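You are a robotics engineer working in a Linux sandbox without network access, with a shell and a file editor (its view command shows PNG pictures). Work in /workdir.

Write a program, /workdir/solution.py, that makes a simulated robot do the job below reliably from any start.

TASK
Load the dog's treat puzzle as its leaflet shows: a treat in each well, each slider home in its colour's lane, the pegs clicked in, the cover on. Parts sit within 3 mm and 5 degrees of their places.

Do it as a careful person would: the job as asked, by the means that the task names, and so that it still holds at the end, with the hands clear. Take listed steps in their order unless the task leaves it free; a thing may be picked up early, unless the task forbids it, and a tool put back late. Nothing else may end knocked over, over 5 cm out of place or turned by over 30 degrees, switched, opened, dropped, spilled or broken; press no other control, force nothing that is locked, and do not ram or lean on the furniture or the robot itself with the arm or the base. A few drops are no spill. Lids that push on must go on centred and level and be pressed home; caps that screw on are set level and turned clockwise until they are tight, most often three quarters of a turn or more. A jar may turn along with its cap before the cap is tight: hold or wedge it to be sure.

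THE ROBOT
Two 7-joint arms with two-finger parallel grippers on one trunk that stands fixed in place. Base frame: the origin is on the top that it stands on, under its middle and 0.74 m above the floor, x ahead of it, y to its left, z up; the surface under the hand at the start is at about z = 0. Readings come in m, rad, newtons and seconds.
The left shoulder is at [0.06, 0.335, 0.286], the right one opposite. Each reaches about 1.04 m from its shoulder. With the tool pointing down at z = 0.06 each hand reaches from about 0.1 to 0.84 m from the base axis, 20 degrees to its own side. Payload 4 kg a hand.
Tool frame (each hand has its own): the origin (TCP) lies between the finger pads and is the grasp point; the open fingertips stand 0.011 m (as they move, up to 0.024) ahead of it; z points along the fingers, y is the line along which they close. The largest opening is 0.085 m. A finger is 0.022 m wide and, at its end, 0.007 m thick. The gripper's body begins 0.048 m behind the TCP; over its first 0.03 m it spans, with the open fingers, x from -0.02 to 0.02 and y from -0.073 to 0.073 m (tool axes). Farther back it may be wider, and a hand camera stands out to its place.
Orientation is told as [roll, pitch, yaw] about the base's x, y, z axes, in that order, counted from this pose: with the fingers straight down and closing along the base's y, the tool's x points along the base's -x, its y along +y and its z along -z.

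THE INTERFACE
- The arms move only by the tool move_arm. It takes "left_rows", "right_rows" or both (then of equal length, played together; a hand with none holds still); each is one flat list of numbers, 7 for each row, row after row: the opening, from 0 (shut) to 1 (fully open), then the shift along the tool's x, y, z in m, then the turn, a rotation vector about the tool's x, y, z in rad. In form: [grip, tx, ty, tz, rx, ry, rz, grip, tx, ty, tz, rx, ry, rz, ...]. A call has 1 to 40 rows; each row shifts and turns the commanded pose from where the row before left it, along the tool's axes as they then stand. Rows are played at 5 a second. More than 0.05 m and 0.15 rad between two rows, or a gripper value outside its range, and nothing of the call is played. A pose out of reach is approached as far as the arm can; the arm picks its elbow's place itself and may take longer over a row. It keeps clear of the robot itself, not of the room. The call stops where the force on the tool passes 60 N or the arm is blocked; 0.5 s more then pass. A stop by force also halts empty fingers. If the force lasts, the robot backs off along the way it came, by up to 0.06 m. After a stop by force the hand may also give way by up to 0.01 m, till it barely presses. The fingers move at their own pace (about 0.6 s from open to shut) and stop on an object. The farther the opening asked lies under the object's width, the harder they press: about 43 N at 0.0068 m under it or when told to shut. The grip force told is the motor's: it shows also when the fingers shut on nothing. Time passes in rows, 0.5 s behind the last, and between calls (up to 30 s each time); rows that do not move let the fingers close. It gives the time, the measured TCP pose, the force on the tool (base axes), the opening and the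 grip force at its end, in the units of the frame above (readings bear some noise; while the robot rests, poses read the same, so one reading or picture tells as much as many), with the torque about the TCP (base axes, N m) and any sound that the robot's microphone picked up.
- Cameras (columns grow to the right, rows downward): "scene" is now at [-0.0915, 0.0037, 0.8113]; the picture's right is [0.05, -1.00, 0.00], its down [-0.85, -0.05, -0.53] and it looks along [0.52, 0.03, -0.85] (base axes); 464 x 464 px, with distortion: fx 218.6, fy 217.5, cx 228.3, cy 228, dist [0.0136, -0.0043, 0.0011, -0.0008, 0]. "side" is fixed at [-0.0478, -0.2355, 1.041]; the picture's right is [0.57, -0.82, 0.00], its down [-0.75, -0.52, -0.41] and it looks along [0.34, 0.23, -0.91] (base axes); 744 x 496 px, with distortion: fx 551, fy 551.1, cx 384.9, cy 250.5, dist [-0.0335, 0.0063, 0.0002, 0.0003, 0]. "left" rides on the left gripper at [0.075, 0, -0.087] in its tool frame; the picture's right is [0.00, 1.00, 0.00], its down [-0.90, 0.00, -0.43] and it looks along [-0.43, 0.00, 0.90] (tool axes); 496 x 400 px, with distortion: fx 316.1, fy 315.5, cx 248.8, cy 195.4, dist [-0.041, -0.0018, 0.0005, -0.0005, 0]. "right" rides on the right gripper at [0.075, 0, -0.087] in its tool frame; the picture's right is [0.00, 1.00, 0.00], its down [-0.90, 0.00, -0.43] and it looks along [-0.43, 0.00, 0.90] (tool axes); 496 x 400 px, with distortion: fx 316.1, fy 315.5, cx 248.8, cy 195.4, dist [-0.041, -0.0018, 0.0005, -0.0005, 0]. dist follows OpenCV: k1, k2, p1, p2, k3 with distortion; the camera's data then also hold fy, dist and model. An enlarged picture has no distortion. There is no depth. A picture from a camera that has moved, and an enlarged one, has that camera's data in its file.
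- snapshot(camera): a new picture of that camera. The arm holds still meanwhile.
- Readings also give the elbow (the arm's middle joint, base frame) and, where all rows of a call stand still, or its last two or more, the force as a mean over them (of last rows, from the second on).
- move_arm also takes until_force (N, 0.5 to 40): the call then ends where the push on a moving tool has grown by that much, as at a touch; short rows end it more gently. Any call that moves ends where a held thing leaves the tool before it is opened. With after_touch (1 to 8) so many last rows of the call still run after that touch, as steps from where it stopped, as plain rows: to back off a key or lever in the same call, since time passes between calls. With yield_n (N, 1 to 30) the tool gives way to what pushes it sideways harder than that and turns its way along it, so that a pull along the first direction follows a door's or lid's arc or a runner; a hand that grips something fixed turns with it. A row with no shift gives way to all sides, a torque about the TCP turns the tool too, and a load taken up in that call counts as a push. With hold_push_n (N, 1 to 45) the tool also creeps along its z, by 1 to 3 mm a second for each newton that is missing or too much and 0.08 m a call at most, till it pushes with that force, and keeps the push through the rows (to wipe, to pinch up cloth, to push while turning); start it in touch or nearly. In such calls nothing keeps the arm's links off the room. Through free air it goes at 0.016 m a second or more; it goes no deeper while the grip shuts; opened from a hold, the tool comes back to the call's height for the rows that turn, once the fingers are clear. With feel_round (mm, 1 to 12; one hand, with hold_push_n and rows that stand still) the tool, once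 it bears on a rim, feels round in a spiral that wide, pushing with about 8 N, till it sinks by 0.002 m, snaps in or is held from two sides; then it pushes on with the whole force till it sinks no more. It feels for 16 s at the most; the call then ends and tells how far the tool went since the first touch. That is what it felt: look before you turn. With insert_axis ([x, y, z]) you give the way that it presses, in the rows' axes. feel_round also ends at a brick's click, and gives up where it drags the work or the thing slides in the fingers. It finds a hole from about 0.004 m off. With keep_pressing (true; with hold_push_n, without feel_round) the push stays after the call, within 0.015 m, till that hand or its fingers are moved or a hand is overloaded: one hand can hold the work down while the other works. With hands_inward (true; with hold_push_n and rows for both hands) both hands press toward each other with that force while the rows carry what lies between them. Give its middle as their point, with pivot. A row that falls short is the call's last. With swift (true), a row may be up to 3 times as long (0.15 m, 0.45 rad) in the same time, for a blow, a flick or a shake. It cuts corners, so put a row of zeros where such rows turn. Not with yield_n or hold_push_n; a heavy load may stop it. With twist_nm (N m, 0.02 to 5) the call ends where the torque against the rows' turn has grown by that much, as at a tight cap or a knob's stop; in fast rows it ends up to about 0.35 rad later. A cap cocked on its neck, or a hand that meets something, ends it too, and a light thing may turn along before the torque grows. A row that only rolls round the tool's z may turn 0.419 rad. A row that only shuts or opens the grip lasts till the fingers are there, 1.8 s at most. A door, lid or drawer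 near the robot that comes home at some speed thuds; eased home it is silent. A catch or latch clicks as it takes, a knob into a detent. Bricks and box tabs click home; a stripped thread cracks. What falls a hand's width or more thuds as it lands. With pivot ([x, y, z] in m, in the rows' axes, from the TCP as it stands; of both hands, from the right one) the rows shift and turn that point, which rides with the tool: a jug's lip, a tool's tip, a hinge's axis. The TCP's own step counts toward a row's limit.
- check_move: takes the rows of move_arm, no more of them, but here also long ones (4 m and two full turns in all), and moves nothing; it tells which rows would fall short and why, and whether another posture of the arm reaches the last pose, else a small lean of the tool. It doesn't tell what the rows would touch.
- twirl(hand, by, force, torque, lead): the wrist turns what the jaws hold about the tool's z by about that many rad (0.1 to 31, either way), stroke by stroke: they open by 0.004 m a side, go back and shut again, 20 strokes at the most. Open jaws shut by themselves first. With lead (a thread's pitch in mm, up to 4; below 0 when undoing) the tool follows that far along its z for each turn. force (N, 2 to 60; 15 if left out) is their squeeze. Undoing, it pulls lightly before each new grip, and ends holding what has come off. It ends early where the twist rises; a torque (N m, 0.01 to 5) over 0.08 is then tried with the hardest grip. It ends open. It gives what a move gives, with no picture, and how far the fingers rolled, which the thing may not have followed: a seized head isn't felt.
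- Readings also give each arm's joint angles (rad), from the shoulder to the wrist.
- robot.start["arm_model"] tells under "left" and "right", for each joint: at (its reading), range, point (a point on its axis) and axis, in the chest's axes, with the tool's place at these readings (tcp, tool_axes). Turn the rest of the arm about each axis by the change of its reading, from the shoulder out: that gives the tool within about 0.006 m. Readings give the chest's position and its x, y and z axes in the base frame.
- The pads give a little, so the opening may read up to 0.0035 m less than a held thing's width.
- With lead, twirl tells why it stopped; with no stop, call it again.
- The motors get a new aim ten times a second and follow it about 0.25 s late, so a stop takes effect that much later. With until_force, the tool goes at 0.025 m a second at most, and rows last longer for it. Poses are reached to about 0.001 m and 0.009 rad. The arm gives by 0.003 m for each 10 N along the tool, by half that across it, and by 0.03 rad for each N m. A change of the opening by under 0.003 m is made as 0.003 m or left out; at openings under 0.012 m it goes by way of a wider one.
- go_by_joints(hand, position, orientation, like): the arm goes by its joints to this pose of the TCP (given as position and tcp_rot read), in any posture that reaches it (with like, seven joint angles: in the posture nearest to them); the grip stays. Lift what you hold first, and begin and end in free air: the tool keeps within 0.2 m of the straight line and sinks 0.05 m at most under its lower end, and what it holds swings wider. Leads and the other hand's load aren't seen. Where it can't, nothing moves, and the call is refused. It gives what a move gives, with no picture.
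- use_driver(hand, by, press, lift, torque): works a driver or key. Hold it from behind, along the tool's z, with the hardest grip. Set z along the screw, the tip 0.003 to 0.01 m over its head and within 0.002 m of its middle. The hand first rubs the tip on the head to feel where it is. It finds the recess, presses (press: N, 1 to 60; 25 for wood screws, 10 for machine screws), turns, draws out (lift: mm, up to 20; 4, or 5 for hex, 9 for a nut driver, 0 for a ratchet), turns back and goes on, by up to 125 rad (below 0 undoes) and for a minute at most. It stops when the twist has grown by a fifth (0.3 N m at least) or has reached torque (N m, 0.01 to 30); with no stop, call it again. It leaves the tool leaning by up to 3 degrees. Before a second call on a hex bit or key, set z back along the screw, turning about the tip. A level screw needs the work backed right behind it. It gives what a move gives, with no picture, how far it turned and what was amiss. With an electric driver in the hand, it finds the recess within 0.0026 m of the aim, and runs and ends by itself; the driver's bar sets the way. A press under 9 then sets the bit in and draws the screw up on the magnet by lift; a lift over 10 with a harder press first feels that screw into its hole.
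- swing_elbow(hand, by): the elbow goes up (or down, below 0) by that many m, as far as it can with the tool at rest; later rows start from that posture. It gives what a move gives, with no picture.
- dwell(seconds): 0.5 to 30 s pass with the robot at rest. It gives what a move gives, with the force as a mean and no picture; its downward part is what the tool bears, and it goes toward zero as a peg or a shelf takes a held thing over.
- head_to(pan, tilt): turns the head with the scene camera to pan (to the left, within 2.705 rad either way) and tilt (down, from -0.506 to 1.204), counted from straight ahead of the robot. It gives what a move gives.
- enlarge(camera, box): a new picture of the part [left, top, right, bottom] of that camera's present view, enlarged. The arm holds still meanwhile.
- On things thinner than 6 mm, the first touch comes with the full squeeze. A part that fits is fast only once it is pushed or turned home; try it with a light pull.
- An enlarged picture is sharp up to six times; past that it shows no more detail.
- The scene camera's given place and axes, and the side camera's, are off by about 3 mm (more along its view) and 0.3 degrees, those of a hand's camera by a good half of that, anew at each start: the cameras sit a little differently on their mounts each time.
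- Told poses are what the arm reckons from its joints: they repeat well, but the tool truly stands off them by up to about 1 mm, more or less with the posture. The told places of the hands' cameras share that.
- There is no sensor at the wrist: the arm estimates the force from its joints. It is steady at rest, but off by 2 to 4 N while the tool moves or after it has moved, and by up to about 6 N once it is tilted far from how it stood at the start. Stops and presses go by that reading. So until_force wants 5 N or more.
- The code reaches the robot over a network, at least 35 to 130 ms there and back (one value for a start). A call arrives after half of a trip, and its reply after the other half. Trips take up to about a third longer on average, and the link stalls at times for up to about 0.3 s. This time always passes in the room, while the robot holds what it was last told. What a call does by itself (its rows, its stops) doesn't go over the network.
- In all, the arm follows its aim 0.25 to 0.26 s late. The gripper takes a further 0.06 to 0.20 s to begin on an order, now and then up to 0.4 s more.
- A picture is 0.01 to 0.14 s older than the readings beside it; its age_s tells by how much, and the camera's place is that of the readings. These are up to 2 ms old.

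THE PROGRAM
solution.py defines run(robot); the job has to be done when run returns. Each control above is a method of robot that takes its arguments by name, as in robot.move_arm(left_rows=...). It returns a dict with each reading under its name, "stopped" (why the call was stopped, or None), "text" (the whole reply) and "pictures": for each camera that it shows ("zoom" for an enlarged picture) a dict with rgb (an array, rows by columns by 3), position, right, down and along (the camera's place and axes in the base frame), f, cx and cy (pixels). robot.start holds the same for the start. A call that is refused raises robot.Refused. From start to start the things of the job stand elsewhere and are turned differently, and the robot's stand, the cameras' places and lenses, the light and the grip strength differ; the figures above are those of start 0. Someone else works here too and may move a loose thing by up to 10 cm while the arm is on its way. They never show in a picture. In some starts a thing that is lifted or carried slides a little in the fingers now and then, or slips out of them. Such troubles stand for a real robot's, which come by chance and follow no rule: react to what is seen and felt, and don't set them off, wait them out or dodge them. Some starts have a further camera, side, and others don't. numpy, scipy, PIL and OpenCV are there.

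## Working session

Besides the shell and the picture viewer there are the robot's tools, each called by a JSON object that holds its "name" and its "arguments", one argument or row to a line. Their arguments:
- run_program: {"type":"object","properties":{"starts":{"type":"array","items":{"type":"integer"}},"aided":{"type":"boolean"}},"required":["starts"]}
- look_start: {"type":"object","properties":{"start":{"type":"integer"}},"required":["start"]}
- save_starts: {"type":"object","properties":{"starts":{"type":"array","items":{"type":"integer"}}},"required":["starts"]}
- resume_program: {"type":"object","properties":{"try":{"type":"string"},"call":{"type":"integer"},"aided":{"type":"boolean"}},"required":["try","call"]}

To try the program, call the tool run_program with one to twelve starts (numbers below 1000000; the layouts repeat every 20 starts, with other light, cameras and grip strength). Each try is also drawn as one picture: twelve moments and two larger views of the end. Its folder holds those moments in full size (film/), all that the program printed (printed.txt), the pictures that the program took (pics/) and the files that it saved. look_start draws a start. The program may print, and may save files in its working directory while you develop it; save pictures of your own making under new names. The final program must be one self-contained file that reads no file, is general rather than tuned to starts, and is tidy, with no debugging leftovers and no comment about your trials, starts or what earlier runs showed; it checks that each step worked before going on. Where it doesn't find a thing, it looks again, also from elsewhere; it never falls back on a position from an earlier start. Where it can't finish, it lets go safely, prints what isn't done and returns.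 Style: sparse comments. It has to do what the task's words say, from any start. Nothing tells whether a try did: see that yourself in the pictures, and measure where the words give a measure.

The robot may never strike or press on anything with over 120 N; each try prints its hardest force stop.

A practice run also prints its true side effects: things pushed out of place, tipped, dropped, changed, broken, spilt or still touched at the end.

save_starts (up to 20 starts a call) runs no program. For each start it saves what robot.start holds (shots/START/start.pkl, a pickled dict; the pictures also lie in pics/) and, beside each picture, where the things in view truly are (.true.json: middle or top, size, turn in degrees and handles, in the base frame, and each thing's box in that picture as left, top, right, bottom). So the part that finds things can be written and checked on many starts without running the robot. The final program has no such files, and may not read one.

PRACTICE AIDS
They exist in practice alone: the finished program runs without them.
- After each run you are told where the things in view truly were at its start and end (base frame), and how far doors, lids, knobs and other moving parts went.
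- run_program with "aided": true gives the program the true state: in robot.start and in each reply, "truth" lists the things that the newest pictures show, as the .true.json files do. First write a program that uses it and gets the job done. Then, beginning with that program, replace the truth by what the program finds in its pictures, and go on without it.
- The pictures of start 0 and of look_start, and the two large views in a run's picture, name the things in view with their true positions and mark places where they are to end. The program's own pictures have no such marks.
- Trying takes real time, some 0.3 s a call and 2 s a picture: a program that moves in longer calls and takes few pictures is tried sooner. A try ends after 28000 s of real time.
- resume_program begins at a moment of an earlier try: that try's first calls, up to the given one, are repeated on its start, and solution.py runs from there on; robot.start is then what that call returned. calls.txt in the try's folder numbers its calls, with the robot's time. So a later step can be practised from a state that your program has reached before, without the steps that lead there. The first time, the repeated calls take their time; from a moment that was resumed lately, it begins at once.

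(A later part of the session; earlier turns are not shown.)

```bash
cd /workdir && cat src/d_parts.py src/e_puzzle.py
```

```text
# ---------------------------------------------------------------- parts and how they are seen

def lathe(*profile):
    return np.vstack([ring(radius, z) for radius, z in profile])


def block(half, centre=(0, 0, 0), bevel=0.):
    corners = grid(*[(-1, 1)] * 3)
    return np.vstack([corners * (np.array(half) - bevel * (1 - keep)) for keep in np.eye(3)]) + centre


class Kind:
    """A part's convex pieces, about its middle and with z up as it sits in the puzzle."""

    def __init__(self, name, pieces, spot, grip_radius):
        self.name, self.pieces, self.spot, self.grip_radius = name, pieces, spot, grip_radius
        self.points = np.vstack(pieces)
        self.top = self.points[:, 2].max()
        self.radius = norm(self.points, axis=1).max()


TREAT = Kind('treat', [lathe((10.7, -8), (12.9, -5.6), (12.9, 5.6), (10.7, 8))], 7, 13)
PEG = Kind('peg', [lathe((10, -10), (11, -9), (11, 20), (7, 24)), lathe((3.8, -24), (5, -22.8), (5, -10))], 8, 11)
COVER = Kind('cover', [lathe((22.4, -24.5), (23.4, -23.3), (23.4, -3), (21.3, 3.5), (12, 7.5)), lathe((8, 7.5), (8, 22.5), (6, 24.5))], 16, 8)
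SLIDERS = [Kind(f'{colour} slider', [block((22.5, 28, 3.5), (0, 0, -11.5), 1), lathe((9, -8), (9, 13), (7, 15))], 18, 9)
           for colour in ('red', 'yellow', 'blue')]
RED, YELLOW, BLUE = SLIDERS


def hue_near(view, hue, within):
    return 4 - 4 * np.abs((view.hue - hue + 180) % 360 - 180) / within


def cues(view, kind):
    """Two scores per pixel, positive where it may be of that kind. The first is judged against the surroundings."""
    if kind is TREAT:
        return (view.redness - 0.35) / 0.07, hue_near(view, 32, 13)
    if kind is YELLOW:
        return (view.hue - 32) / 3.5, np.minimum(hue_near(view, 40, 18), (view.saturation - 0.35) / 0.08)
    if kind is PEG:
        return (view.redness + 0.01) / 0.06, np.minimum((0.41 - view.saturation) / 0.06, (view.rgb[..., 0] - 40) / 15)
    hue, within, least = {RED: (0, 19, 0.12), BLUE: (213, 24, 0.15), COVER: (298, 44, 0.12)}[kind]
    return np.full_like(view.hue, 2), np.minimum(hue_near(view, hue, within), (view.saturation - least) / 0.08)


def tint(view, kind):
    lead, gate = cues(view, kind)
    return np.where((gate > 0) & (view.clear > 0), lead.clip(-2, 6), -2).astype(np.float32)


def disc(radius):
    return cv2.getStructuringElement(cv2.MORPH_ELLIPSE, (2 * int(radius) + 1,) * 2)


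def spots(score, scale, kind):
    """How well a patch of the kind's size stands out from what is around it."""
    soft = cv2.GaussianBlur(score.astype(np.float32), (0, 0), 1.5 * scale)
    inner = cv2.erode(soft, disc(0.7 * kind.spot * scale))
    outer = np.sort([cv2.warpAffine(soft, np.c_[np.eye(2), step], soft.shape[::-1], borderValue=-2)
                     for step in ring((kind.radius + 5) * scale, 0, 12)[:, :2]], 0)
    return np.minimum(inner, inner - outer[-3])


def segment(view, kind, near, within):
    """The likeness (-1 to 1) of each pixel to the part that shows nearest to a point, and its blob."""
    scale = view.scale(near)
    shrink = min(1, 1 / scale)
    standing = spots(cv2.resize(tint(view, kind), None, fx=shrink, fy=shrink, interpolation=cv2.INTER_AREA), scale * shrink, kind)
    pixels = np.dstack(np.indices(standing.shape)[::-1]).reshape(-1, 2) / shrink
    off = norm(pixels - view.project(near), axis=1) / scale / within
    peak = np.argmax(np.minimum(standing.ravel(), 1.5) - 0.5 * off - 9 * (off > 1))
    core = pixels[norm(pixels - pixels[peak], axis=1) < kind.spot * scale]
    lead, gate = cues(view, kind)
    likeness = np.minimum(lead - max(0, np.median(view.sample(lead, core, 0)) - 1.2), gate).clip(-1, 1)
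    likeness[view.clear == 0] = -1
    solid = cv2.morphologyEx((likeness > 0).astype(np.uint8), cv2.MORPH_OPEN, disc(max(1, 2 * scale)))
    solid &= cv2.circle(np.zeros_like(solid), tuple(pixels[peak].astype(int)), int(1.6 * kind.radius * scale), 1, -1)
    labels = cv2.connectedComponents(solid)[1]
    votes = np.bincount(view.sample(labels, core, 0), minlength=2)[1:]
    if standing.flat[peak] < 0.1 or not votes.any():
        raise Retry(f'no {kind.name} is seen there')
    return likeness, labels == 1 + votes.argmax()


def outline(view, kind, pose, spacing=1.5):
    """Points of the part's outlines in its own frame, their normals in the picture, and which face the background."""
    placed = [apply(pose, piece) for piece in kind.pieces]
    pixels = [view.project(piece).astype(np.float32) for piece in placed]
    hulls = [cv2.convexHull(piece, returnPoints=False)[:, 0] for piece in pixels]
    depths = [norm(piece.mean(0) - origin(view.pose)) for piece in placed]
    step, found = spacing * view.scale(origin(pose)), []
    for k, hull in enumerate(hulls):
        loop = np.r_[hull, hull[0]]
        sides = np.diff(pixels[k][loop], axis=0)
        length = np.r_[0, np.cumsum(norm(sides, axis=1))]
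        marks = np.arange(step / 2, length[-1], step)
        points = np.c_[tuple(np.interp(marks, length, column) for column in kind.pieces[k][loop].T)]
        normals = sides[np.searchsorted(length, marks) - 1] @ [[0, -1], [1, 0]]
        outer, shown = np.ones((2, len(marks)), bool)
        for j in set(range(len(hulls))) - {k}:
            outer = np.array([cv2.pointPolygonTest(pixels[j][hulls[j]], tuple(p), True) < -1
                              for p in view.project(apply(pose, points))])
            shown = outer | (depths[k] < depths[j] and kind is not PEG)
        found.append((points[shown], (normals / norm(normals, axis=1, keepdims=True))[shown], outer[shown]))
    return [np.concatenate(column) for column in zip(*found)]


def snap_to_edges(view, pixels, normals, reach, likeness=None, outer=1):
    """The best edge along each normal, how strong it is, and whether that stretch is in sight."""
    offsets = np.arange(-np.ceil(reach) - 2, np.ceil(reach) + 2.1, 0.5)
    lines = pixels[:, None] + offsets[:, None] * normals[:, None]
    colour = view.sample(view.rgb, lines)
    change = norm((colour[:, 6:-2] - colour[:, 2:-6]) / (colour.mean(1, keepdims=True) + 10), axis=-1)
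    strength = change / (change + 0.15)
    if likeness is not None:
        like = view.sample(likeness, lines)
        strength += np.reshape(outer, (-1, 1)) * np.clip(like[:, :-8] - like[:, 8:], -0.3, 1) * (0.3 + 0.7 * strength)
    offsets = offsets[4:-4]
    best = np.argmax(strength * (1 - 0.25 * (offsets / offsets[-1]) ** 2), 1)
    rows, inner = np.arange(len(best)), np.clip(best, 1, len(offsets) - 2)
    before, at, after = (strength[rows, inner + k] for k in (-1, 0, 1))
    fine = np.clip((after - before) / np.maximum(2 * at - before - after, 1e-6) / 4, -0.25, 0.25)
    return pixels + (offsets[best] + fine)[:, None] * normals, strength[rows, best] * (best == inner), view.sees(lines).all(1)


def robust_solve(misfit, start, weights, tolerance):
    """Gauss-Newton with Cauchy weights, and a unit prior about zero on each unknown."""
    x, eye = np.array(start, float), np.eye(len(start))
    slope = (np.stack([misfit(x + 1e-3 * e) for e in eye], 1) - misfit(x)[:, None]) / 1e-3
    for _ in range(4):
        error = misfit(x)
        weighted = slope.T * weights / (tolerance ** 2 + error ** 2)
        x -= np.linalg.solve(weighted @ slope + eye, weighted @ error + x)
    return x


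def fit_part(kind, views, likenesses, guess, slack, axes=np.eye(4), reaches=(7, 5, 3.5, 2.5, 1.5, 1)):
    """Moves the guess, by about slack along and about the axes, until its outlines lie on edges."""
    pivot = frame(axes[:3, :3], origin(guess))

    def posed(x):
        return pivot @ nudge(x * slack) @ inv(pivot) @ guess

    def misfit(x):
        pose = posed(x)
        return np.concatenate([np.sum((view.project(apply(pose, points)) - edges) * normals, 1) / scale
                               for view, scale, points, normals, edges, *_ in seen])

    x = np.zeros(6)
    for reach in reaches:
        pose, seen = posed(x), []
        for view, likeness in zip(views, likenesses):
            points, normals, outer = outline(view, kind, pose)
            scale = view.scale(origin(pose))
            edges, strength, ok = snap_to_edges(view, view.project(apply(pose, points)), normals, reach * scale, likeness, outer)
            if view.puzzle is not None:
                ok &= in_sight(view, view.puzzle, apply(inv(view.puzzle) @ pose, points))
            seen.append((view, scale, points[ok], normals[ok], edges[ok], outer[ok], strength[ok]))
        weights = np.concatenate([entry[-1] for entry in seen]).clip(0, 1)
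        if len(weights) < 10:
            return guess, 0.
        x = robust_solve(misfit, x, weights, max(0.3, reach / 3))
    outer = np.concatenate([entry[-2] for entry in seen])
    return posed(x), float(np.sum(np.where(outer, 1, 0.5) * weights / (1 + (misfit(x) / 0.5) ** 4)) / max(outer.sum(), 10))


def triangulate(views, pixels, near):
    """The point nearest to the rays through these pixels, drawn slightly towards near."""
    left, right = 1e-3 * np.eye(3), 1e-3 * np.array(near, float)
    for view, pixel in zip(views, pixels):
        ray = view.rays(pixel)[0]
        across = np.eye(3) - np.outer(ray, ray)
        left, right = left + across, right + across @ origin(view.pose)
    return np.linalg.solve(left, right)


def attitudes(kind):
    """Groups of ways that the part may lie, each about the middle of its silhouette."""
    if kind in SLIDERS:
        groups = [grid(range(0, 180, 15), (0,), (0,)), grid(range(0, 360, 15), (18,), (0,)),
                  grid(range(0, 360, 15), (18,), (90,)), grid(range(0, 360, 15), (140,), (0, 90))]
    else:
        leans = {TREAT: (25, 45, 68, 90), PEG: (90, 115, 70), COVER: (20, 90)}[kind]
        groups = [np.zeros((1, 3))] + [grid(range(0, 360, 12 if kind is PEG else 24), (lean,), (0,)) for lean in leans]
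        groups += [grid((0,), (180,), (0,))] * (kind is PEG)
    anchor = {TREAT: 0, PEG: -4, COVER: 3}.get(kind, 9)
    return [turn('z', g[:, 0]) @ turn('y', g[:, 1]) @ turn('z', g[:, 2]) @ shift(z=anchor) for g in groups]


def overlap(kind, views, blobs, pose):
    shapes = [view.silhouette(*(apply(pose, piece) for piece in kind.pieces)) & view.clear for view in views]
    return np.mean([np.count_nonzero(shape & blob) / np.count_nonzero(shape | blob) for shape, blob in zip(shapes, blobs)])


def find_pose(kind, views, near, doubt, within=25, effort=4):
    """The pose of a loose part that the pictures show near a point, and the quality of the fit (0 to 1)."""
    usable = []
    for view in views:
        try:
            usable.append((view, *segment(view, kind, near, within)))
        except Retry:
            pass
    if len(usable) < min(2, len(views)) or not usable:
        raise Retry(f'no {kind.name} is seen there')
    views, likenesses, blobs = zip(*usable)
    centre = shift(*triangulate(views, [np.argwhere(blob).mean(0)[::-1] for blob in blobs], near))
    if len(views) == 1:
        centre = shift(*views[0].locate(views[0].project(origin(centre)), near[2])[0])
    fits = []

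    def attempt(guess, level):
        slack = np.array([8, 8, 8 if len(views) > 1 else 2, 20 * (not level), 20 * (not level), 20])
        pose, edges = fit_part(kind, views, likenesses, guess, slack)
        fits.append((0.6 * edges + 0.4 * overlap(kind, views, blobs, pose) + 0.05 * level - doubt(kind, pose), pose))

    ranked = [sorted(((overlap(kind, views, blobs, pose), k, pose) for pose in centre @ group), key=lambda entry: -entry[0])
              for k, group in enumerate(attitudes(kind))]
    starts = sorted((entry for group in ranked for entry in group[:3]), key=lambda entry: -entry[0])
    attempt(ranked[0][0][2], True)
    for _, k, guess in starts[:2 + 2 * effort]:
        attempt(guess, k == 0)
    random = np.random.default_rng(0)
    for _ in range(10 * effort):
        quality, best = max(fits, key=lambda fit: fit[0])
        if quality > 0.88:
            break
        k = random.integers(len(ranked) - 1)
        guess = ranked[k][random.integers(len(ranked[k]))][2]
        attempt(frame(guess[:3, :3], origin(guess if random.random() < 0.5 else best) + random.normal(0, 3, 3) * [1, 1, 0]), k == 0)
    quality, pose = max(fits, key=lambda fit: fit[0])
    return pose, quality


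# ---------------------------------------------------------------- the puzzle, in its own frame

LANES = (-93., -31., 31.)
DOT_Y, HOLE_Y, WELL_Y, LIP_Y, END_Y = -54.5, 0.5, 43.5, -22.5, 72.5
WELL_FLOOR, LANE_FLOOR, PUZZLE_TOP = 7., 26., 38.
WELLS = [(x, WELL_Y) for x in (*LANES, 96.)]
UP, ALONG = np.array([0, 0, 1.]), np.array([0, 1., 0])


class Place:
    """Where a part belongs. Its last stretch there runs along way, and is so long."""

    def __init__(self, name, kind, home, way=-UP, stretch=0):
        self.name, self.kind, self.home, self.way, self.stretch = name, kind, np.array(home), way, stretch

    def short_by(self, point):
        return (self.home - point) @ self.way

    def nearest(self, point):
        return self.home - self.way * np.clip(self.short_by(point), 0, self.stretch)


STEPS = [[Place(f'a treat in well {k + 1}', TREAT, (x, y, 15)) for k, (x, y) in enumerate(WELLS)],
         [Place(f'the {kind.name} home', kind, (x, 44, 41), ALONG, 105) for kind, x in zip(SLIDERS, LANES)],
         [Place(f'the peg behind the {kind.name}', PEG, (x, HOLE_Y, 36), -UP, 11) for kind, x in zip(SLIDERS, LANES)],
         [Place('the cover on', COVER, (*WELLS[3], 50.5), -UP, 8)]]
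PLACES = [place for step in STEPS for place in step]


def puzzle_height(x, y):
    off_lane = np.min([np.abs(x - lane) for lane in LANES], 0)
    sunk = (off_lane < np.where(y < LIP_Y, 23, 18)) & (y < END_Y) | (np.hypot(x - WELLS[3][0], y - WELL_Y) < 24)
    height = np.where(sunk, LANE_FLOOR, PUZZLE_TOP)
    height[np.min([np.hypot(x - well, y - WELL_Y) for well, _ in WELLS], 0) < 16] = WELL_FLOOR
    return height * ((np.abs(x) < 130) & (np.abs(y) < 87.5))


def puzzle_edges():
    """Points on the puzzle's edges, their directions, and which lie on circles."""
    circles = [(WELLS[3][0], WELL_Y, PUZZLE_TOP, 24)] + [(x, y, LANE_FLOOR, 16.1) for x, y in WELLS]
    lines = [(-128, 87.5, 128, 87.5), (-130, -85, -130, 85), (130, -85, 130, 85), (56, -87.5, 128, -87.5)]
    for x in LANES:
        circles += [(x, DOT_Y, LANE_FLOOR, 13.5), (x, HOLE_Y, LANE_FLOOR, 5)]
        lines += [(x - 16, END_Y, x + 16, END_Y)]
        for side in (-1, 1):
            lines += [(x + 17.9 * side, LIP_Y, x + 17.9 * side, END_Y), (x + 22.9 * side, -86, x + 22.9 * side, LIP_Y)]
    edges = []
    for x, y, z, radius in circles:
        edges += [(p + [x, y, z], np.cross(p, [0, 0, 1]) / radius, True) for p in ring(radius, 0, 20 + int(radius))]
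    for x0, y0, x1, y1 in lines:
        start, span = np.array([x0, y0, PUZZLE_TOP]), np.array([x1 - x0, y1 - y0, 0])
        edges += [(start + span * s / norm(span), span / norm(span), False) for s in np.arange(3, norm(span) - 2, 6)]
    return [np.array(column) for column in zip(*edges)]


EDGE_POINTS, EDGE_WAYS, EDGE_ROUND = puzzle_edges()


def in_sight(view, puzzle, points):
    """Which points the puzzle's own rims do not hide."""
    eye, shown = apply(inv(puzzle), origin(view.pose)[None])[0], np.ones(len(points), bool)
    for level, margin in ((LANE_FLOOR, 0.5), (PUZZLE_TOP, 1.5)):
        rim = points + (eye - points) * (level - points[:, 2:]) / (eye[2] - points[:, 2:])
        free = np.all([puzzle_height(*(rim + step)[:, :2].T) < level for step in ring(margin, 0, 4)], 0)
        shown &= free | (points[:, 2] > level - 1)
    return shown


def match_puzzle(view, pose, reach):
    """Puzzle edges in sight, and the picture's edges that go with them."""
    use = in_sight(view, pose, EDGE_POINTS) & (EDGE_ROUND | (reach < 1.5))
    points = EDGE_POINTS[use]
    pixels = view.project(apply(pose, points))
    normals = (view.project(apply(pose, points + EDGE_WAYS[use])) - pixels) @ [[0, -1], [1, 0]]
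    normals /= norm(normals, axis=1, keepdims=True) + 1e-9
    scale = np.median(view.scale(apply(pose, points)))
    edges, strength, ok = snap_to_edges(view, pixels, normals, reach * scale)
    return points[ok], normals[ok] / scale, edges[ok], strength[ok]


def fit_puzzle(views, guess, slack=(6, 6, 1, 0, 0, 3), mount_slack=np.zeros(6), reaches=(6, 4, 3, 2, 1.2, 1, 0.8)):
    """The puzzle's pose, a correction to the camera's mount, and the quality of the fit."""
    def unpack(x):
        moved, mount = [copy.copy(view) for view in views], nudge(x[6:] * mount_slack)
        for view in moved:
            view.pose = view.pose @ mount
        return moved, guess @ nudge(x[:6] * slack), mount

    def misfit(x):
        moved, pose, _ = unpack(x)
        return np.concatenate([np.sum((view.project(apply(pose, points)) - edges) * normals, 1)
                               for view, (points, normals, edges, _) in zip(moved, seen)])

    x = np.zeros(12)
    for reach in reaches:
        moved, pose, _ = unpack(x)
        seen = [match_puzzle(view, pose, reach) for view in moved]
        weights = np.concatenate([entry[-1] for entry in seen])
        if len(weights) < 40:
            return guess, np.eye(4), 0.
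        x = robust_solve(misfit, x, weights / 20, max(0.3, reach / 3))
    return (*unpack(x)[1:], float(np.mean(weights / (1 + (misfit(x) / 0.5) ** 4))))


def find_puzzle(views, last=None):
    """Tries where it last was, and each pair of coloured patches that lie as its dots do."""
    def dots(kind):
        found = []
        for view in views:
            _, _, stats, centres = cv2.connectedComponentsWithStats((tint(view, kind) > 0).astype(np.uint8))
            for area, centre in zip(stats[1:, cv2.CC_STAT_AREA], centres[1:]):
                point = view.locate(centre, LANE_FLOOR)[0]
                if 150 < area / view.scale(point) ** 2 < 800:
                    found.append(point)
        return found

    guesses, fits = [] if last is None else [last], []
    for (x0, firsts), (x1, seconds) in itertools.combinations(zip(LANES, map(dots, SLIDERS)), 2):
        for first, second in itertools.product(firsts, seconds):
            heading = np.degrees(np.arctan2(*(second - first)[1::-1]))
            guess = shift(*(first + second) / 2) @ turn('z', heading) @ shift(-(x0 + x1) / 2, -DOT_Y, -LANE_FLOOR)
            if abs(norm(second - first) / (x1 - x0) - 1) < 0.07 and all(norm(origin(guess - other)) > 3 for other in guesses):
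                guesses.append(guess)
    for guess in guesses:
        view = min(views, key=lambda view: norm(view.project(origin(guess)) - view.centre + [0, 60]))
        fits.append(fit_puzzle([view], guess))
    pose, _, quality = max(fits, key=lambda fit: fit[2], default=(None, None, 0))
    if quality < 0.25:
        raise Retry('the puzzle is not seen')
    return shift(z=-pose[2, 3]) @ pose


def fit_in_well(place, views, puzzle):
    """A treat that lies flat in a well shows as a bright, red disc with a dark gap around it."""
    shifts = grid(range(-4, 5), range(-4, 5), (0,))
    centres = shifts[norm(shifts, axis=1) < 4.5] + place.home

    def level(view, pattern):
        points = (centres[:, None] + pattern).reshape(-1, 3)
        shown = in_sight(view, puzzle, points).reshape(len(centres), -1)
        values = view.sample(np.log(view.rgb[..., 0] + 4) + 3 * view.redness, view.project(apply(puzzle, points)))
        return np.where(shown.sum(1) > 5, (values.reshape(shown.shape) * shown).sum(1) / (shown.sum(1) + 1e-9), np.nan)

    contrast = np.mean([np.nan_to_num(level(view, np.r_[ring(9, 8, 16), ring(4, 8, 6)]) - level(view, ring(14.2, 6, 32)))
                        for view in views], 0)
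    return puzzle @ shift(*centres[contrast.argmax()]), 0.25 + contrast.max()


def fit_in_place(place, views, puzzle, near):
    """The pose of a part that sits on the last stretch to its place, and the quality of the fit."""
    kind, guess = place.kind, puzzle @ shift(*place.nearest(near))
    if kind is TREAT:
        return fit_in_well(place, views, puzzle)
    try:
        likenesses = [segment(view, kind, origin(guess), 12)[0] for view in views]
    except Retry:
        return guess, 0.
    pose, quality = fit_part(kind, views, likenesses, guess, np.r_[1.5 + 5 * np.abs(place.way), 3, 3, 2], puzzle)
    point = origin(inv(puzzle) @ pose)
    return pose, quality * (norm(point - place.nearest(point)) < 3 and tilt(pose) < 12)
```

```bash
cd /workdir && cat src/f_scene.py src/g_plan.py
```

```text
# ---------------------------------------------------------------- the table top

CELL, CORNER = 2., np.array([-200., -860.])
FLOOR_PLAN = np.dstack([*(np.mgrid[:480, :800] * CELL + CORNER[:, None, None]), np.zeros((480, 800))])
BOARD_TOP, STAND_TOP, TALL = 10., 24., 900.
POSTS = [(0, 0, 52), (60, 330, 52), (60, -330, 52)]


def cells(points):
    index = np.rint((points[..., :2] - CORNER) / CELL).astype(int)
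    return index[..., 0].clip(0, FLOOR_PLAN.shape[0] - 1), index[..., 1].clip(0, FLOOR_PLAN.shape[1] - 1)


def plan_in(pose):
    return np.moveaxis(apply(inv(pose), FLOOR_PLAN)[..., :2], -1, 0)


def rectangle(pose, half_x, half_y):
    x, y = plan_in(pose)
    return (np.abs(x) < half_x) & (np.abs(y) < half_y)


def overhead(view, image, height, missing):
    """The image as laid on a level plane at that height."""
    points = FLOOR_PLAN + [0, 0, height]
    pixels = view.project(points)
    return np.where(view.sees(pixels) & (view.scale(points) > 0), view.sample(image, pixels), missing)


def mosaic(views, feature, height):
    layers = np.array([overhead(view, feature(view).astype(np.float32), height, np.nan) for view in views])
    distance = np.array([norm(FLOOR_PLAN - origin(view.pose), axis=-1) for view in views]) + 1e4 * np.isnan(layers)
    return np.nan_to_num(np.take_along_axis(layers, distance.argmin(0)[None], 0)[0])


def greenness(view):
    return np.minimum(hue_near(view, 122, 66), (view.saturation - 0.06) / 0.05)


class Part:
    """A part on the table; place is set while it is on the last stretch to that place."""

    def __init__(self, kind, pose):
        self.kind, self.pose, self.place = kind, pose, None

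    def pieces(self):
        return [apply(self.pose, piece) for piece in self.kind.pieces]


class Scene:
    """Heights of everything on the table, and the loose parts."""

    def __init__(self):
        self.puzzle, self.boards, self.stands, self.leaflets = None, [], [], []
        self.wall = 440.
        self.loose, self.filled = [], []
        self.draw_fixtures()

    def read_fixtures(self, views):
        self.read_boards(views)
        self.read_leaflets(views)
        x, y = plan_in(np.eye(4))
        wood = mosaic(views, lambda view: view.warmth > 0.45, 0)[(x[:, 0] > 200) & (x[:, 0] < 420)].mean(0) > 0.5
        self.wall = y[0][wood].max(initial=self.wall)
        self.draw_fixtures()

    def draw_fixtures(self):
        x, y = plan_in(np.eye(4))
        height = np.zeros_like(x) if self.leaflets else np.where(x > 440, 270., 80.)
        for board in self.boards:
            height[rectangle(board, 110, 120)] = BOARD_TOP
        for stand in self.stands:
            height[rectangle(stand, 75, 15)] = STAND_TOP
        for leaflet in self.leaflets:
            depth, across = plan_in(leaflet)
            height = np.maximum(height, np.where((depth > 0) & (np.abs(across) < 215), np.minimum(2 * depth + 4, 270), 0))
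        for post_x, post_y, radius in POSTS:
            height[np.hypot(x - post_x, y - post_y) < radius] = TALL if post_y == 0 else 340
        height[(y > self.wall) | (x > max((leaflet[0, 3] for leaflet in self.leaflets), default=470) + 185)] = TALL
        self.fixtures = height

    def read_boards(self, views):
        green = mosaic(views, lambda view: greenness(view) > 0, BOARD_TOP)
        solid = cv2.morphologyEx((green > 0.5).astype(np.uint8), cv2.MORPH_OPEN, disc(2))
        count, labels = cv2.connectedComponents(cv2.dilate(solid, disc(4)))
        self.boards, self.stands = [], []
        for label in range(1, count):
            centre, size, angle = cv2.minAreaRect(FLOOR_PLAN[(labels == label) & (solid > 0), :2].astype(np.float32))
            if 180 < min(size) and max(size) < 280:
                self.boards.append(shift(*centre) @ turn('z', angle + 90 * (size[0] > size[1])))
                for quarter in range(0, 360, 90):
                    stand = self.boards[-1] @ turn('z', quarter) @ shift(y=60)
                    if green[rectangle(stand, 70, 9)].mean() < 0.15:
                        self.stands.append(stand)

    def read_leaflets(self, views):
        """Their feet are the two long edges where wood gives way to paper."""
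        paper = mosaic(views, lambda view: np.clip((0.5 - view.saturation) / 0.15, 0, 1) * (greenness(view) < 0), 0)
        edges = []
        for angle in np.arange(-12, 12.1, 0.75):
            turned = paper[cells(apply(turn('z', angle), FLOOR_PLAN))].astype(np.float32)
            step = cv2.blur(np.roll(turned, -2, 0) - np.roll(turned, 2, 0), (int(420 / CELL), 3))
            step[(FLOOR_PLAN[..., 0] < 330) | (FLOOR_PLAN[..., 0] > 620)] = 0
            edges += [(step[row, column], turn('z', angle) @ shift(*FLOOR_PLAN[row, column]))
                      for column, row in enumerate(step.argmax(0)) if step[row, column] > 0.25]
        self.leaflets = []
        for _, pose in sorted(edges, key=lambda edge: -edge[0]):
            if len(self.leaflets) < 2 and all(abs(pose[1, 3] - other[1, 3]) > 400 for other in self.leaflets):
                self.leaflets.append(pose)

    def ground_at(self, points):
        if self.puzzle is None:
            return self.fixtures[cells(points)]
        return np.maximum(self.fixtures[cells(points)], puzzle_height(*np.moveaxis(apply(inv(self.puzzle), points)[..., :2], -1, 0)))

    def in_puzzle(self, point):
        return apply(inv(self.puzzle), point[None])[0]

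    def others(self, without=None):
        seated = [Part(place.kind, self.puzzle @ shift(*place.home)) for place in self.filled]
        return seated + [part for part in self.loose if part is not without]

    def heights(self, without=None):
        height = self.ground_at(FLOOR_PLAN)
        for part in self.others(without):
            for piece in part.pieces():
                mask = np.zeros(height.shape, np.uint8)
                cv2.fillConvexPoly(mask, cv2.convexHull(np.c_[cells(piece)[::-1]].astype(np.int32)), 1)
                height = np.maximum(height, mask * piece[:, 2].max())
        return height

    def gaps(self, kind, pose):
        """How far the part's lowest point is over the ground: at least and at most, given the map's edges."""
        points = apply(pose, kind.points)
        ground = self.ground_at(points[:, None] + ring(3, 0, 6))
        return (points[:, 2] - ground.max(1)).min(), (points[:, 2] - ground.min(1)).min(), np.ptp(ground) > 0

    def doubt(self, kind, pose):
        """Against a pose that floats, sinks in, or leans with nothing to lean on."""
        least, most, on_step = self.gaps(kind, pose)
        resting = min(abs(tilt(pose) - angle) for angle in (0, 90, 180)) < 4
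        return min(0.2, 0.02 * max(0, least - 2, -most - 2)) + 0.15 * (not resting and not on_step)

    def settle(self, kind, pose):
        """Sets a pose that is nearly at rest exactly so, and spins a round part so that its y is level."""
        axis = pose[:3, 2] * (-1 if kind is TREAT and pose[2, 2] < 0 else 1)
        lean, swing = np.degrees([np.arccos(np.clip(axis[2], -1, 1)), np.arctan2(axis[1], axis[0])])
        rest = min((0, 90, 180), key=lambda angle: abs(angle - lean))
        resting = abs(rest - lean) < 4
        if kind not in SLIDERS:
            pose = shift(*origin(pose)) @ turn('z', swing) @ turn('y', rest if resting else lean)
        elif lean < 4:
            pose = shift(*origin(pose)) @ turn('z', np.degrees(np.arctan2(pose[1, 0], pose[0, 0])))
        least, most, _ = self.gaps(kind, pose)
        drop = np.clip(0, least, most)
        return shift(z=-drop) @ pose if abs(drop) < 4 else pose

    def mask(self, view, puzzle=False):
        """Hides the leaflets and the robot's posts, which look like pegs, and if asked the puzzle's top."""
        if puzzle:
            view.hide(apply(self.puzzle, grid((-130, 130), (-87.5, 87.5), (PUZZLE_TOP,))))
        for leaflet in self.leaflets:
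            view.hide(apply(leaflet, np.r_[grid((-1.5, 190), (-215, 215), (0,)), grid((100,), (-215, 215), (200,))]))
        for x, y, radius in POSTS:
            view.hide(lathe((radius, 0), (radius, min(250, view.pose[2, 3] - 80))) + [x, y, 0])
        return view

    def sightings(self, views, kind, on_puzzle):
        """Places that look like that kind, the likeliest first."""
        x, y = plan_in(np.eye(4))
        allowed = (self.fixtures < 20) & (x > -30) & (y < self.wall - 20) & (y > self.wall - 1170)
        allowed &= rectangle(self.puzzle, 130, 87.5) if on_puzzle else ~rectangle(self.puzzle, 134, 92)
        height, found = (LANE_FLOOR if on_puzzle else 7) + {TREAT: 9, PEG: 11, COVER: 22}.get(kind, 7), []
        for view in views:
            standing = spots(overhead(view, tint(view, kind), height, -2), 1 / CELL, kind) * allowed
            standing = np.minimum(standing, 1.5) + 0.05 * standing
            for _ in range(6):
                peak = np.unravel_index(standing.argmax(), standing.shape)
                if standing[peak] < 0.25:
                    break
                point = FLOOR_PLAN[peak] + [0, 0, height]
                found.append((standing[peak] - norm((point - origin(view.pose))[:2]) / view.pose[2, 3], point))
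                standing[np.hypot(x - point[0], y - point[1]) < 1.6 * kind.radius] = 0
        return [point for _, point in sorted(found, key=lambda entry: -entry[0])]

    def missing(self, kind):
        return sum(place.kind is kind for place in PLACES) - sum(part.kind is kind for part in self.others())

    def vacant(self, point):
        return all(norm((point - origin(part.pose))[:2]) > 0.6 * part.kind.radius + 4 for part in self.others())

    def candidates(self, views, kind, on_puzzle):
        """Rough poses of what may be the missing parts of that kind, the likeliest first."""
        missing, tried, found = self.missing(kind), [], []
        for point in self.sightings(views, kind, on_puzzle):
            if sum(quality > 0.75 for _, quality in found) >= missing or len(tried) > missing + 10:
                break
            if self.vacant(point) and all(norm(point - other) > 1.3 * kind.radius for other in tried):
                tried.append(point)
                showing = [view for view in views if view.sees(view.project(ring(kind.spot, 0, 8) + point)).mean() > 0.6]
                try:
                    found.append(find_pose(kind, sorted(showing, key=lambda view: -view.scale(point))[:3], point, self.doubt, effort=0))
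                except Retry:
                    found.append((shift(*point), 0))
        return [pose for pose, _ in sorted(found, key=lambda fit: -fit[1])][:missing + 3]


# ---------------------------------------------------------------- keeping clear

FINGER_POINTS = np.r_[grid((-11, -4, 4, 11), (0, 7), (0,)), grid((-11, 0, 11), (0, 12), (-7, -15, -24, -33)),
                      grid((-15, 0, 15), (10, 30), (-46,))]
BODY_POINTS = np.r_[grid((-20, 20), range(-40, 41, 20), (-48,)), grid((-20, 20), (-70, -55, 55, 70), (-65, -90)),
                    grid((-52, -35), (-25, 0, 25), (-80, -100, -122)), grid((64, 81, 98), (-14, 14), (-82, -99, -116)),
                    grid((50, 80), (-46, 0, 46), (-135, -170)), ring(38, -100, 10),
                    np.vstack([ring(48, z, 10) for z in (-150, -200, -255, -310)])]
JOINT_POINTS = 54 * np.r_[ring(1, 0, 8), ring(0.7, -0.7, 6), [[0, 0, -1]]]


def finger_points(width):
    one = FINGER_POINTS + origin(shift(0, width / 2, fingertip(width)))[..., None, :]
    return np.concatenate([one, one * [1, -1, 1]], -2)


def park_pose(arm, scene):
    return shift(330, scene.wall - 105 if arm.side > 0 else -470, 330) @ turn('z', 90 * arm.side) @ DOWN


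def way_out(poses):
    """The direction nearest to up that keeps a part between the pads."""
    closing = poses[..., :3, 1]
    way = UP - closing * closing[..., 2:]
    return way / (norm(way, axis=-1, keepdims=True) + 1e-9)


class Space:
    """What an arm may not touch: the scene, grown by margins, and the other arm."""

    def __init__(self, scene, arms, without=None):
        self.bare = scene.heights(without).astype(np.float32)
        self.tight, self.roomy, self.wide = (cv2.dilate(self.bare, disc(margin / CELL)) for margin in (2, 6, 10))
        self.parks = {arm: park_pose(arm, scene) for arm in arms}

    @staticmethod
    def gap(heights, points):
        return (points[..., 2] - heights[cells(points)]).min(-1)

    def body_gap(self, arm, joints, poses):
        elbow, wrist, _ = arm.forward(joints)
        links = [joint[:, None] + JOINT_POINTS for joint in (elbow, (elbow + wrist) / 2, wrist)]
        points = np.concatenate([apply(poses, BODY_POINTS)] + links, 1)
        other = next(origin(pose) for key, pose in self.parks.items() if key is not arm)
        crowded = (arm.side * (points[..., 1] - other[1]) < 125) & (points[..., 2] > other[2] - 50)
        return np.where(crowded.any(-1), -1, self.gap(self.wide, points))

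    def finger_cost(self, poses, width, room):
        """The cost of being near things, for fingers that come in with so much room and close to that width."""
        points = np.concatenate([apply(poses, finger_points(width + extra)) for extra in {0, room}], 1)
        points = np.concatenate([points + step * way_out(poses)[:, None] for step in (0, 12)], 1)
        return np.select([self.gap(heights, points) >= 0.5 for heights in (self.roomy, self.tight, self.bare)], [0, 2, 7], np.inf)

    def arm_cost(self, arm, poses, costs, back=35):
        """Adds the cost of holding each tool pose and of leaving it by that much; also gives the joints."""
        total, joints = np.full(len(poses), np.inf), np.zeros((len(poses), 7))
        ok = np.flatnonzero(np.isfinite(costs))
        away = frame(origin=back * way_out(poses[ok])) @ poses[ok]
        q = arm.inverse(poses[ok])
        backed = arm.inverse(away, q)
        reached = np.abs(q - backed).max(1) < 40
        ok, q, away, backed = ok[reached], q[reached], away[reached], backed[reached]
        body = np.minimum(self.body_gap(arm, q, poses[ok]), self.body_gap(arm, backed, away))
        strain = np.clip(np.abs(q[:, 3:]) - [134, 120, 95, 125], 0, None).sum(1) / 15
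        total[ok], joints[ok] = np.where(body >= 4, costs[ok] + strain + np.clip(20 - body, 0, None) / 10, np.inf), q
        return total, joints

    def rate(self, arm, poses, width, room=0, back=35):
        return self.arm_cost(arm, poses, self.finger_cost(poses, width, room), back)

    def clearance(self, arm, joints, load):
        poses = arm.forward(joints)[2]
        tips = apply(poses, np.r_[finger_points(arm.width), load])
        return np.minimum(self.body_gap(arm, joints, poses), self.gap(self.roomy, tips)), origin(poses)

    def passable(self, arm, start, end, load):
        steps = int(np.abs(end - start).max() / 1.5) + 3
        gaps, path = self.clearance(arm, np.linspace(start, end, steps), load)
        away = np.min([norm(path - path[k], axis=1) for k in (0, -1)], 0)
        direct = norm(path - np.linspace(path[0], path[-1], steps), axis=1).max() < 170
        direct &= path[:, 2].min() > min(path[0, 2], path[-1, 2]) - 40
        return direct and (gaps >= np.minimum(min(gaps[0], gaps[-1], 4) - 3 + 0.15 * away, 15)).all()

    def route(self, arm, goal, load):
        """Joint waypoints to the goal: the shortest free path through raised and scattered stops."""
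        start, random = arm.joints * [1, 1, 0, 1, 1, 1, 1], np.random.default_rng(0)
        stops = [start + (goal - start) * random.random((150, 7)) + random.uniform(-1, 1, (150, 7)) * [15, 15, 0, 20, 15, 20, 15]
                 - [0, 10, 0, 0, 0, 0, 0]]
        for joints in (start, goal):
            pose = arm.forward(joints)[2]
            stops.append(arm.inverse(shift(z=np.array([30, 70, 130, 200])) @ pose, joints))
            stops.append(arm.inverse(pose @ shift(z=np.array([-50, -110])), joints))
        stops = np.vstack(stops)
        stops = stops[((stops > JOINT_LOW) & (stops < JOINT_HIGH) & (np.abs(stops[:, 5:6]) > 8)).all(1)]
        nodes = np.vstack([arm.joints, goal, stops[self.clearance(arm, stops, load)[0] > 15]])
        lengths, free = 15 + norm(nodes[:, None] - nodes, axis=-1), set()
        for _ in range(800):
            onward, path = dijkstra(lengths, indices=1, return_predecessors=True)[1], [0]
            while path[-1] not in (1, -9999):
                path.append(onward[path[-1]])
            if path[-1] != 1:
                break
            for leg in zip(path, path[1:]):
                if leg not in free and not self.passable(arm, *nodes[list(leg)], load):
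                    lengths[leg] = lengths[leg[::-1]] = np.inf
                    break
                free.add(leg)
            else:
                return list(nodes[path[1:]])
        raise Retry(f'the {arm.name} arm has no free way')


# ---------------------------------------------------------------- choosing grasps

SPINS = turn('z', np.arange(0, 360, 15))
RELEASE = 7.


class Grip:
    """A way to hold a part: the tool's pose in its frame, and whether it can be put into the puzzle so."""

    def __init__(self, tips, width, cost, final=False, slants=(0,)):
        self.tool, self.width, self.cost, self.final = tips @ shift(z=-fingertip(width)), width, cost, final
        self.slants = np.array(slants)


def grips(kind):
    """Lean is about the closing axis; side shifts the pads across the part; sink is how low the tips' corner goes."""
    def corner(lean):
        return 11 * abs(np.sin(np.radians(lean)))

    def across(lean, height, side=0, depth=0):
        return shift(z=height) @ turn('y', lean) @ DOWN @ shift(side, 0, depth)

    def from_side(lean, height, sink):
        return across(lean, height, depth=(sink - corner(lean - 90)) / corner(lean) * 11)

    def lengthwise(width, sinks, cost):
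        return [Grip(turn('x', 90) @ turn('z', flip) @ DOWN @ shift(side, 0, sink), width, cost + abs(side) / 4)
                for flip, side, sink in grid((0, 180), (0, 5, -5), sinks)]

    if kind is PEG:
        found = [Grip(across(lean, 4), 22, abs(abs(lean) - 42) / 10 + 2 * (lean > 0), True) for lean in (-36, -42, -48, 36, 42, 48)]
        found += [Grip(across(lean, 5), 22, 0.5, True) for lean in (0, 18, -18)]
        found += [Grip(from_side(sign * lean, height, sink), 22, abs(lean - 90) / 20 + abs(height - 8) / 3 + (8.5 - sink) / 1.5)
                  for sign, lean, height, sink in grid((1, -1), (42, 54, 66, 78, 90, 102, 114, 126, 138), (0, 8, 16), (8.5, 5.5, 2.5))
                  if sink > 5 or abs(lean - 90) < 15]
        return found + lengthwise(48, (8, 4), 4)
    if kind is TREAT:
        found = [Grip(across(lean, max(sink, corner(lean) - 6.5), side), 26, abs(lean) / 7 + (sink + 2.5) / 1.5 + abs(side) / 2,
                      abs(lean) <= 24 and not side, (0, 8, -8, 15, -15) if abs(lean) <= 24 else (0,))
                 for lean, sink, side in grid(range(-48, 49, 12), (-2.5, 0.5, 2.7), (0, 4, -4))]
        found += [Grip(from_side(sign * lean, 0, sink), 26, 4 + (9 - sink) / 2)
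                  for sign, lean, sink in grid((1, -1), range(54, 127, 12), (9, 5, 2.4))]
        return found + lengthwise(16, (6, 1), 6)
    spins = range(0, 360, 15) if kind in SLIDERS else (90,)
    return [Grip(turn('z', spin) @ across(lean, (10.5 if kind is COVER else -0.5) + 0.8 * corner(lean)), 2 * kind.grip_radius,
                 abs(lean) / 7 + 3 * abs(np.cos(np.radians(spin))), abs(lean) <= 24)
            for spin, lean in grid(spins, range(-48, 49, 12))]


GRIPS = {kind: grips(kind) for kind in (TREAT, PEG, COVER, *SLIDERS)}
Grasp = collections.namedtuple('Grasp', 'cost arm grip tool opening joints')


def find_grasps(space, kind, pose, finals=False, doubt=0.):
    """The best way for each arm to take the part with each grip, cheapest first; doubt scatters the costs."""
    grips = [grip for grip in GRIPS[kind] if grip.final or not finals]
    ends = turn('y', [0, 180] if kind is TREAT and tilt(pose) > 40 else [0])
    spins = (ends[:, None] @ (SPINS[:1] if kind in SLIDERS else SPINS)).reshape(-1, 1, 4, 4)
    tools = [(spins @ turn('x', grip.slants) @ grip.tool).reshape(-1, 4, 4) for grip in grips]
    index = np.repeat(np.arange(len(grips)), list(map(len, tools)))
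    costs = np.concatenate([np.tile(grip.cost + np.abs(grip.slants) / 4, len(spins)) for grip in grips])
    tools = np.concatenate(tools)
    poses = pose @ tools
    keep = (np.abs(poses[:, 2, 1]) < 0.55) & (poses[:, 2, 2] < -0.5)
    tools, poses, index, costs = tools[keep], poses[keep], index[keep], costs[keep]
    widths, rooms = np.array([grip.width for grip in grips])[index], (18, 8)
    table = np.array([space.finger_cost(poses, widths, room) + 2 * k for k, room in enumerate(rooms)])
    costs = costs + table.min(0) + 3 * np.abs(poses[:, 2, 1]) + doubt * np.random.default_rng().random(len(costs))
    found = {}
    for arm in space.parks:
        total, joints = space.arm_cost(arm, poses, costs)
        for k in np.argsort(total)[:np.isfinite(total).sum()]:
            if (arm, index[k]) not in found:
                found[arm, index[k]] = Grasp(total[k], arm, grips[index[k]], tools[k], widths[k] + rooms[table[:, k].argmin()], joints[k])
    return sorted(found.values(), key=lambda grasp: grasp.cost)


def best_carry(space, grasps, goals, limit=np.inf):
    """The cheapest grasp with a goal; goals gives poses and prices for a part's pose in the tool's frame."""
    best = limit, None, None
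    for grasp in grasps[:30]:
        poses, prices = goals(inv(grasp.grip.tool))
        if len(poses) and grasp.cost + prices.min() < best[0]:
            costs, joints = space.rate(grasp.arm, poses @ grasp.grip.tool, grasp.grip.width, RELEASE)
            costs += grasp.cost + prices + np.abs(joints - grasp.joints).max(1) / 150
            if costs.min() < best[0]:
                best = costs.min(), grasp, poses[costs.argmin()]
    return best


def entries(place, puzzle):
    """The poses at which a part may be let go of over its place, and their prices."""
    lifts, prices = {TREAT: ((15, 20, 26.5, 29.5), (0, 0.3, 3, 4)), PEG: ((6, 8), (0, 1))}.get(place.kind, ((0,), (0,)))
    x, y, z = place.home
    y, spins = (DOT_Y, SPINS[::12]) if place.kind in SLIDERS else (y, SPINS)
    return (puzzle @ shift(x, y, z + np.array(lifts))[:, None] @ spins).reshape(-1, 4, 4), np.repeat(prices, len(spins))


def set_downs(kind, held):
    """The poses over the origin at which a part so held may be let go of, and their prices."""
    poses = frame((SPINS[::2, None] @ turn('y', np.arange(-54, 55, 6)) @ DOWN @ held)[..., :3, :3].reshape(-1, 3, 3))
    lean, on_side = tilt(poses), np.abs(tilt(poses) - 90)
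    if kind is PEG:
        prices = np.where(on_side < 10, on_side / 3, np.inf)
    elif kind is TREAT:
        prices = np.select([on_side > 47, on_side < 4], [(90 - on_side) / 10, 9], np.inf)
    else:
        prices = np.where(lean < 25, lean / 5, np.inf)
    poses, prices = poses[np.isfinite(prices)], prices[np.isfinite(prices)]
    return shift(z=0.7 - apply(poses, kind.points)[..., 2].min(-1)) @ poses, prices


def free_spots(scene, part):
    """Level places with room around them, the handiest first."""
    height, radius = scene.heights(part).astype(np.float32), part.kind.radius
    level = cv2.dilate(height, disc((radius + 6) / CELL)) == cv2.erode(height, disc((radius + 6) / CELL))
    roomy = cv2.dilate(height, disc((radius + 24) / CELL)) <= np.minimum(height + 10, BOARD_TOP)
    x, y = plan_in(np.eye(4))
    good = (level & roomy & (x > 140) & (x < 460) & (y > scene.wall - 1100))[::8, ::8]
    points = (FLOOR_PLAN + height[..., None] * UP)[::8, ::8][good]
    spots = []
    for point in points[np.argsort(norm(points - origin(part.pose), axis=1) + norm(points - origin(scene.puzzle), axis=1))]:
        if all(norm(point - other) > 35 for other in spots):
            spots.append(point)
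    return spots[:20]


def plan_stage(scene, space, part, grasps, entry, limit):
    """A carry to a free spot from which the part is easy to put in."""
    kind, best = part.kind, (limit, None, None)
    rests = SPINS[::2] @ turn('y', 90) if kind is PEG else SPINS[:1]
    rests = shift(z=-apply(rests[0], kind.points)[:, 2].min()) @ rests

    def goals(held):
        poses, prices = set_downs(kind, held)
        return shift(*spot) @ poses, prices + onward[(poses[:, :3, 2] @ rests[:, :3, 2].T).argmax(1)]

    for spot in free_spots(scene, part):
        onward = np.array([best_carry(space, find_grasps(space, kind, shift(*spot) @ rest, True), lambda _: entry)[0] for rest in rests])
        best = min(best, best_carry(space, grasps, goals, best[0]), key=lambda carry: carry[0])
        if best[0] < grasps[0].cost + 5:
            break
    return best
```

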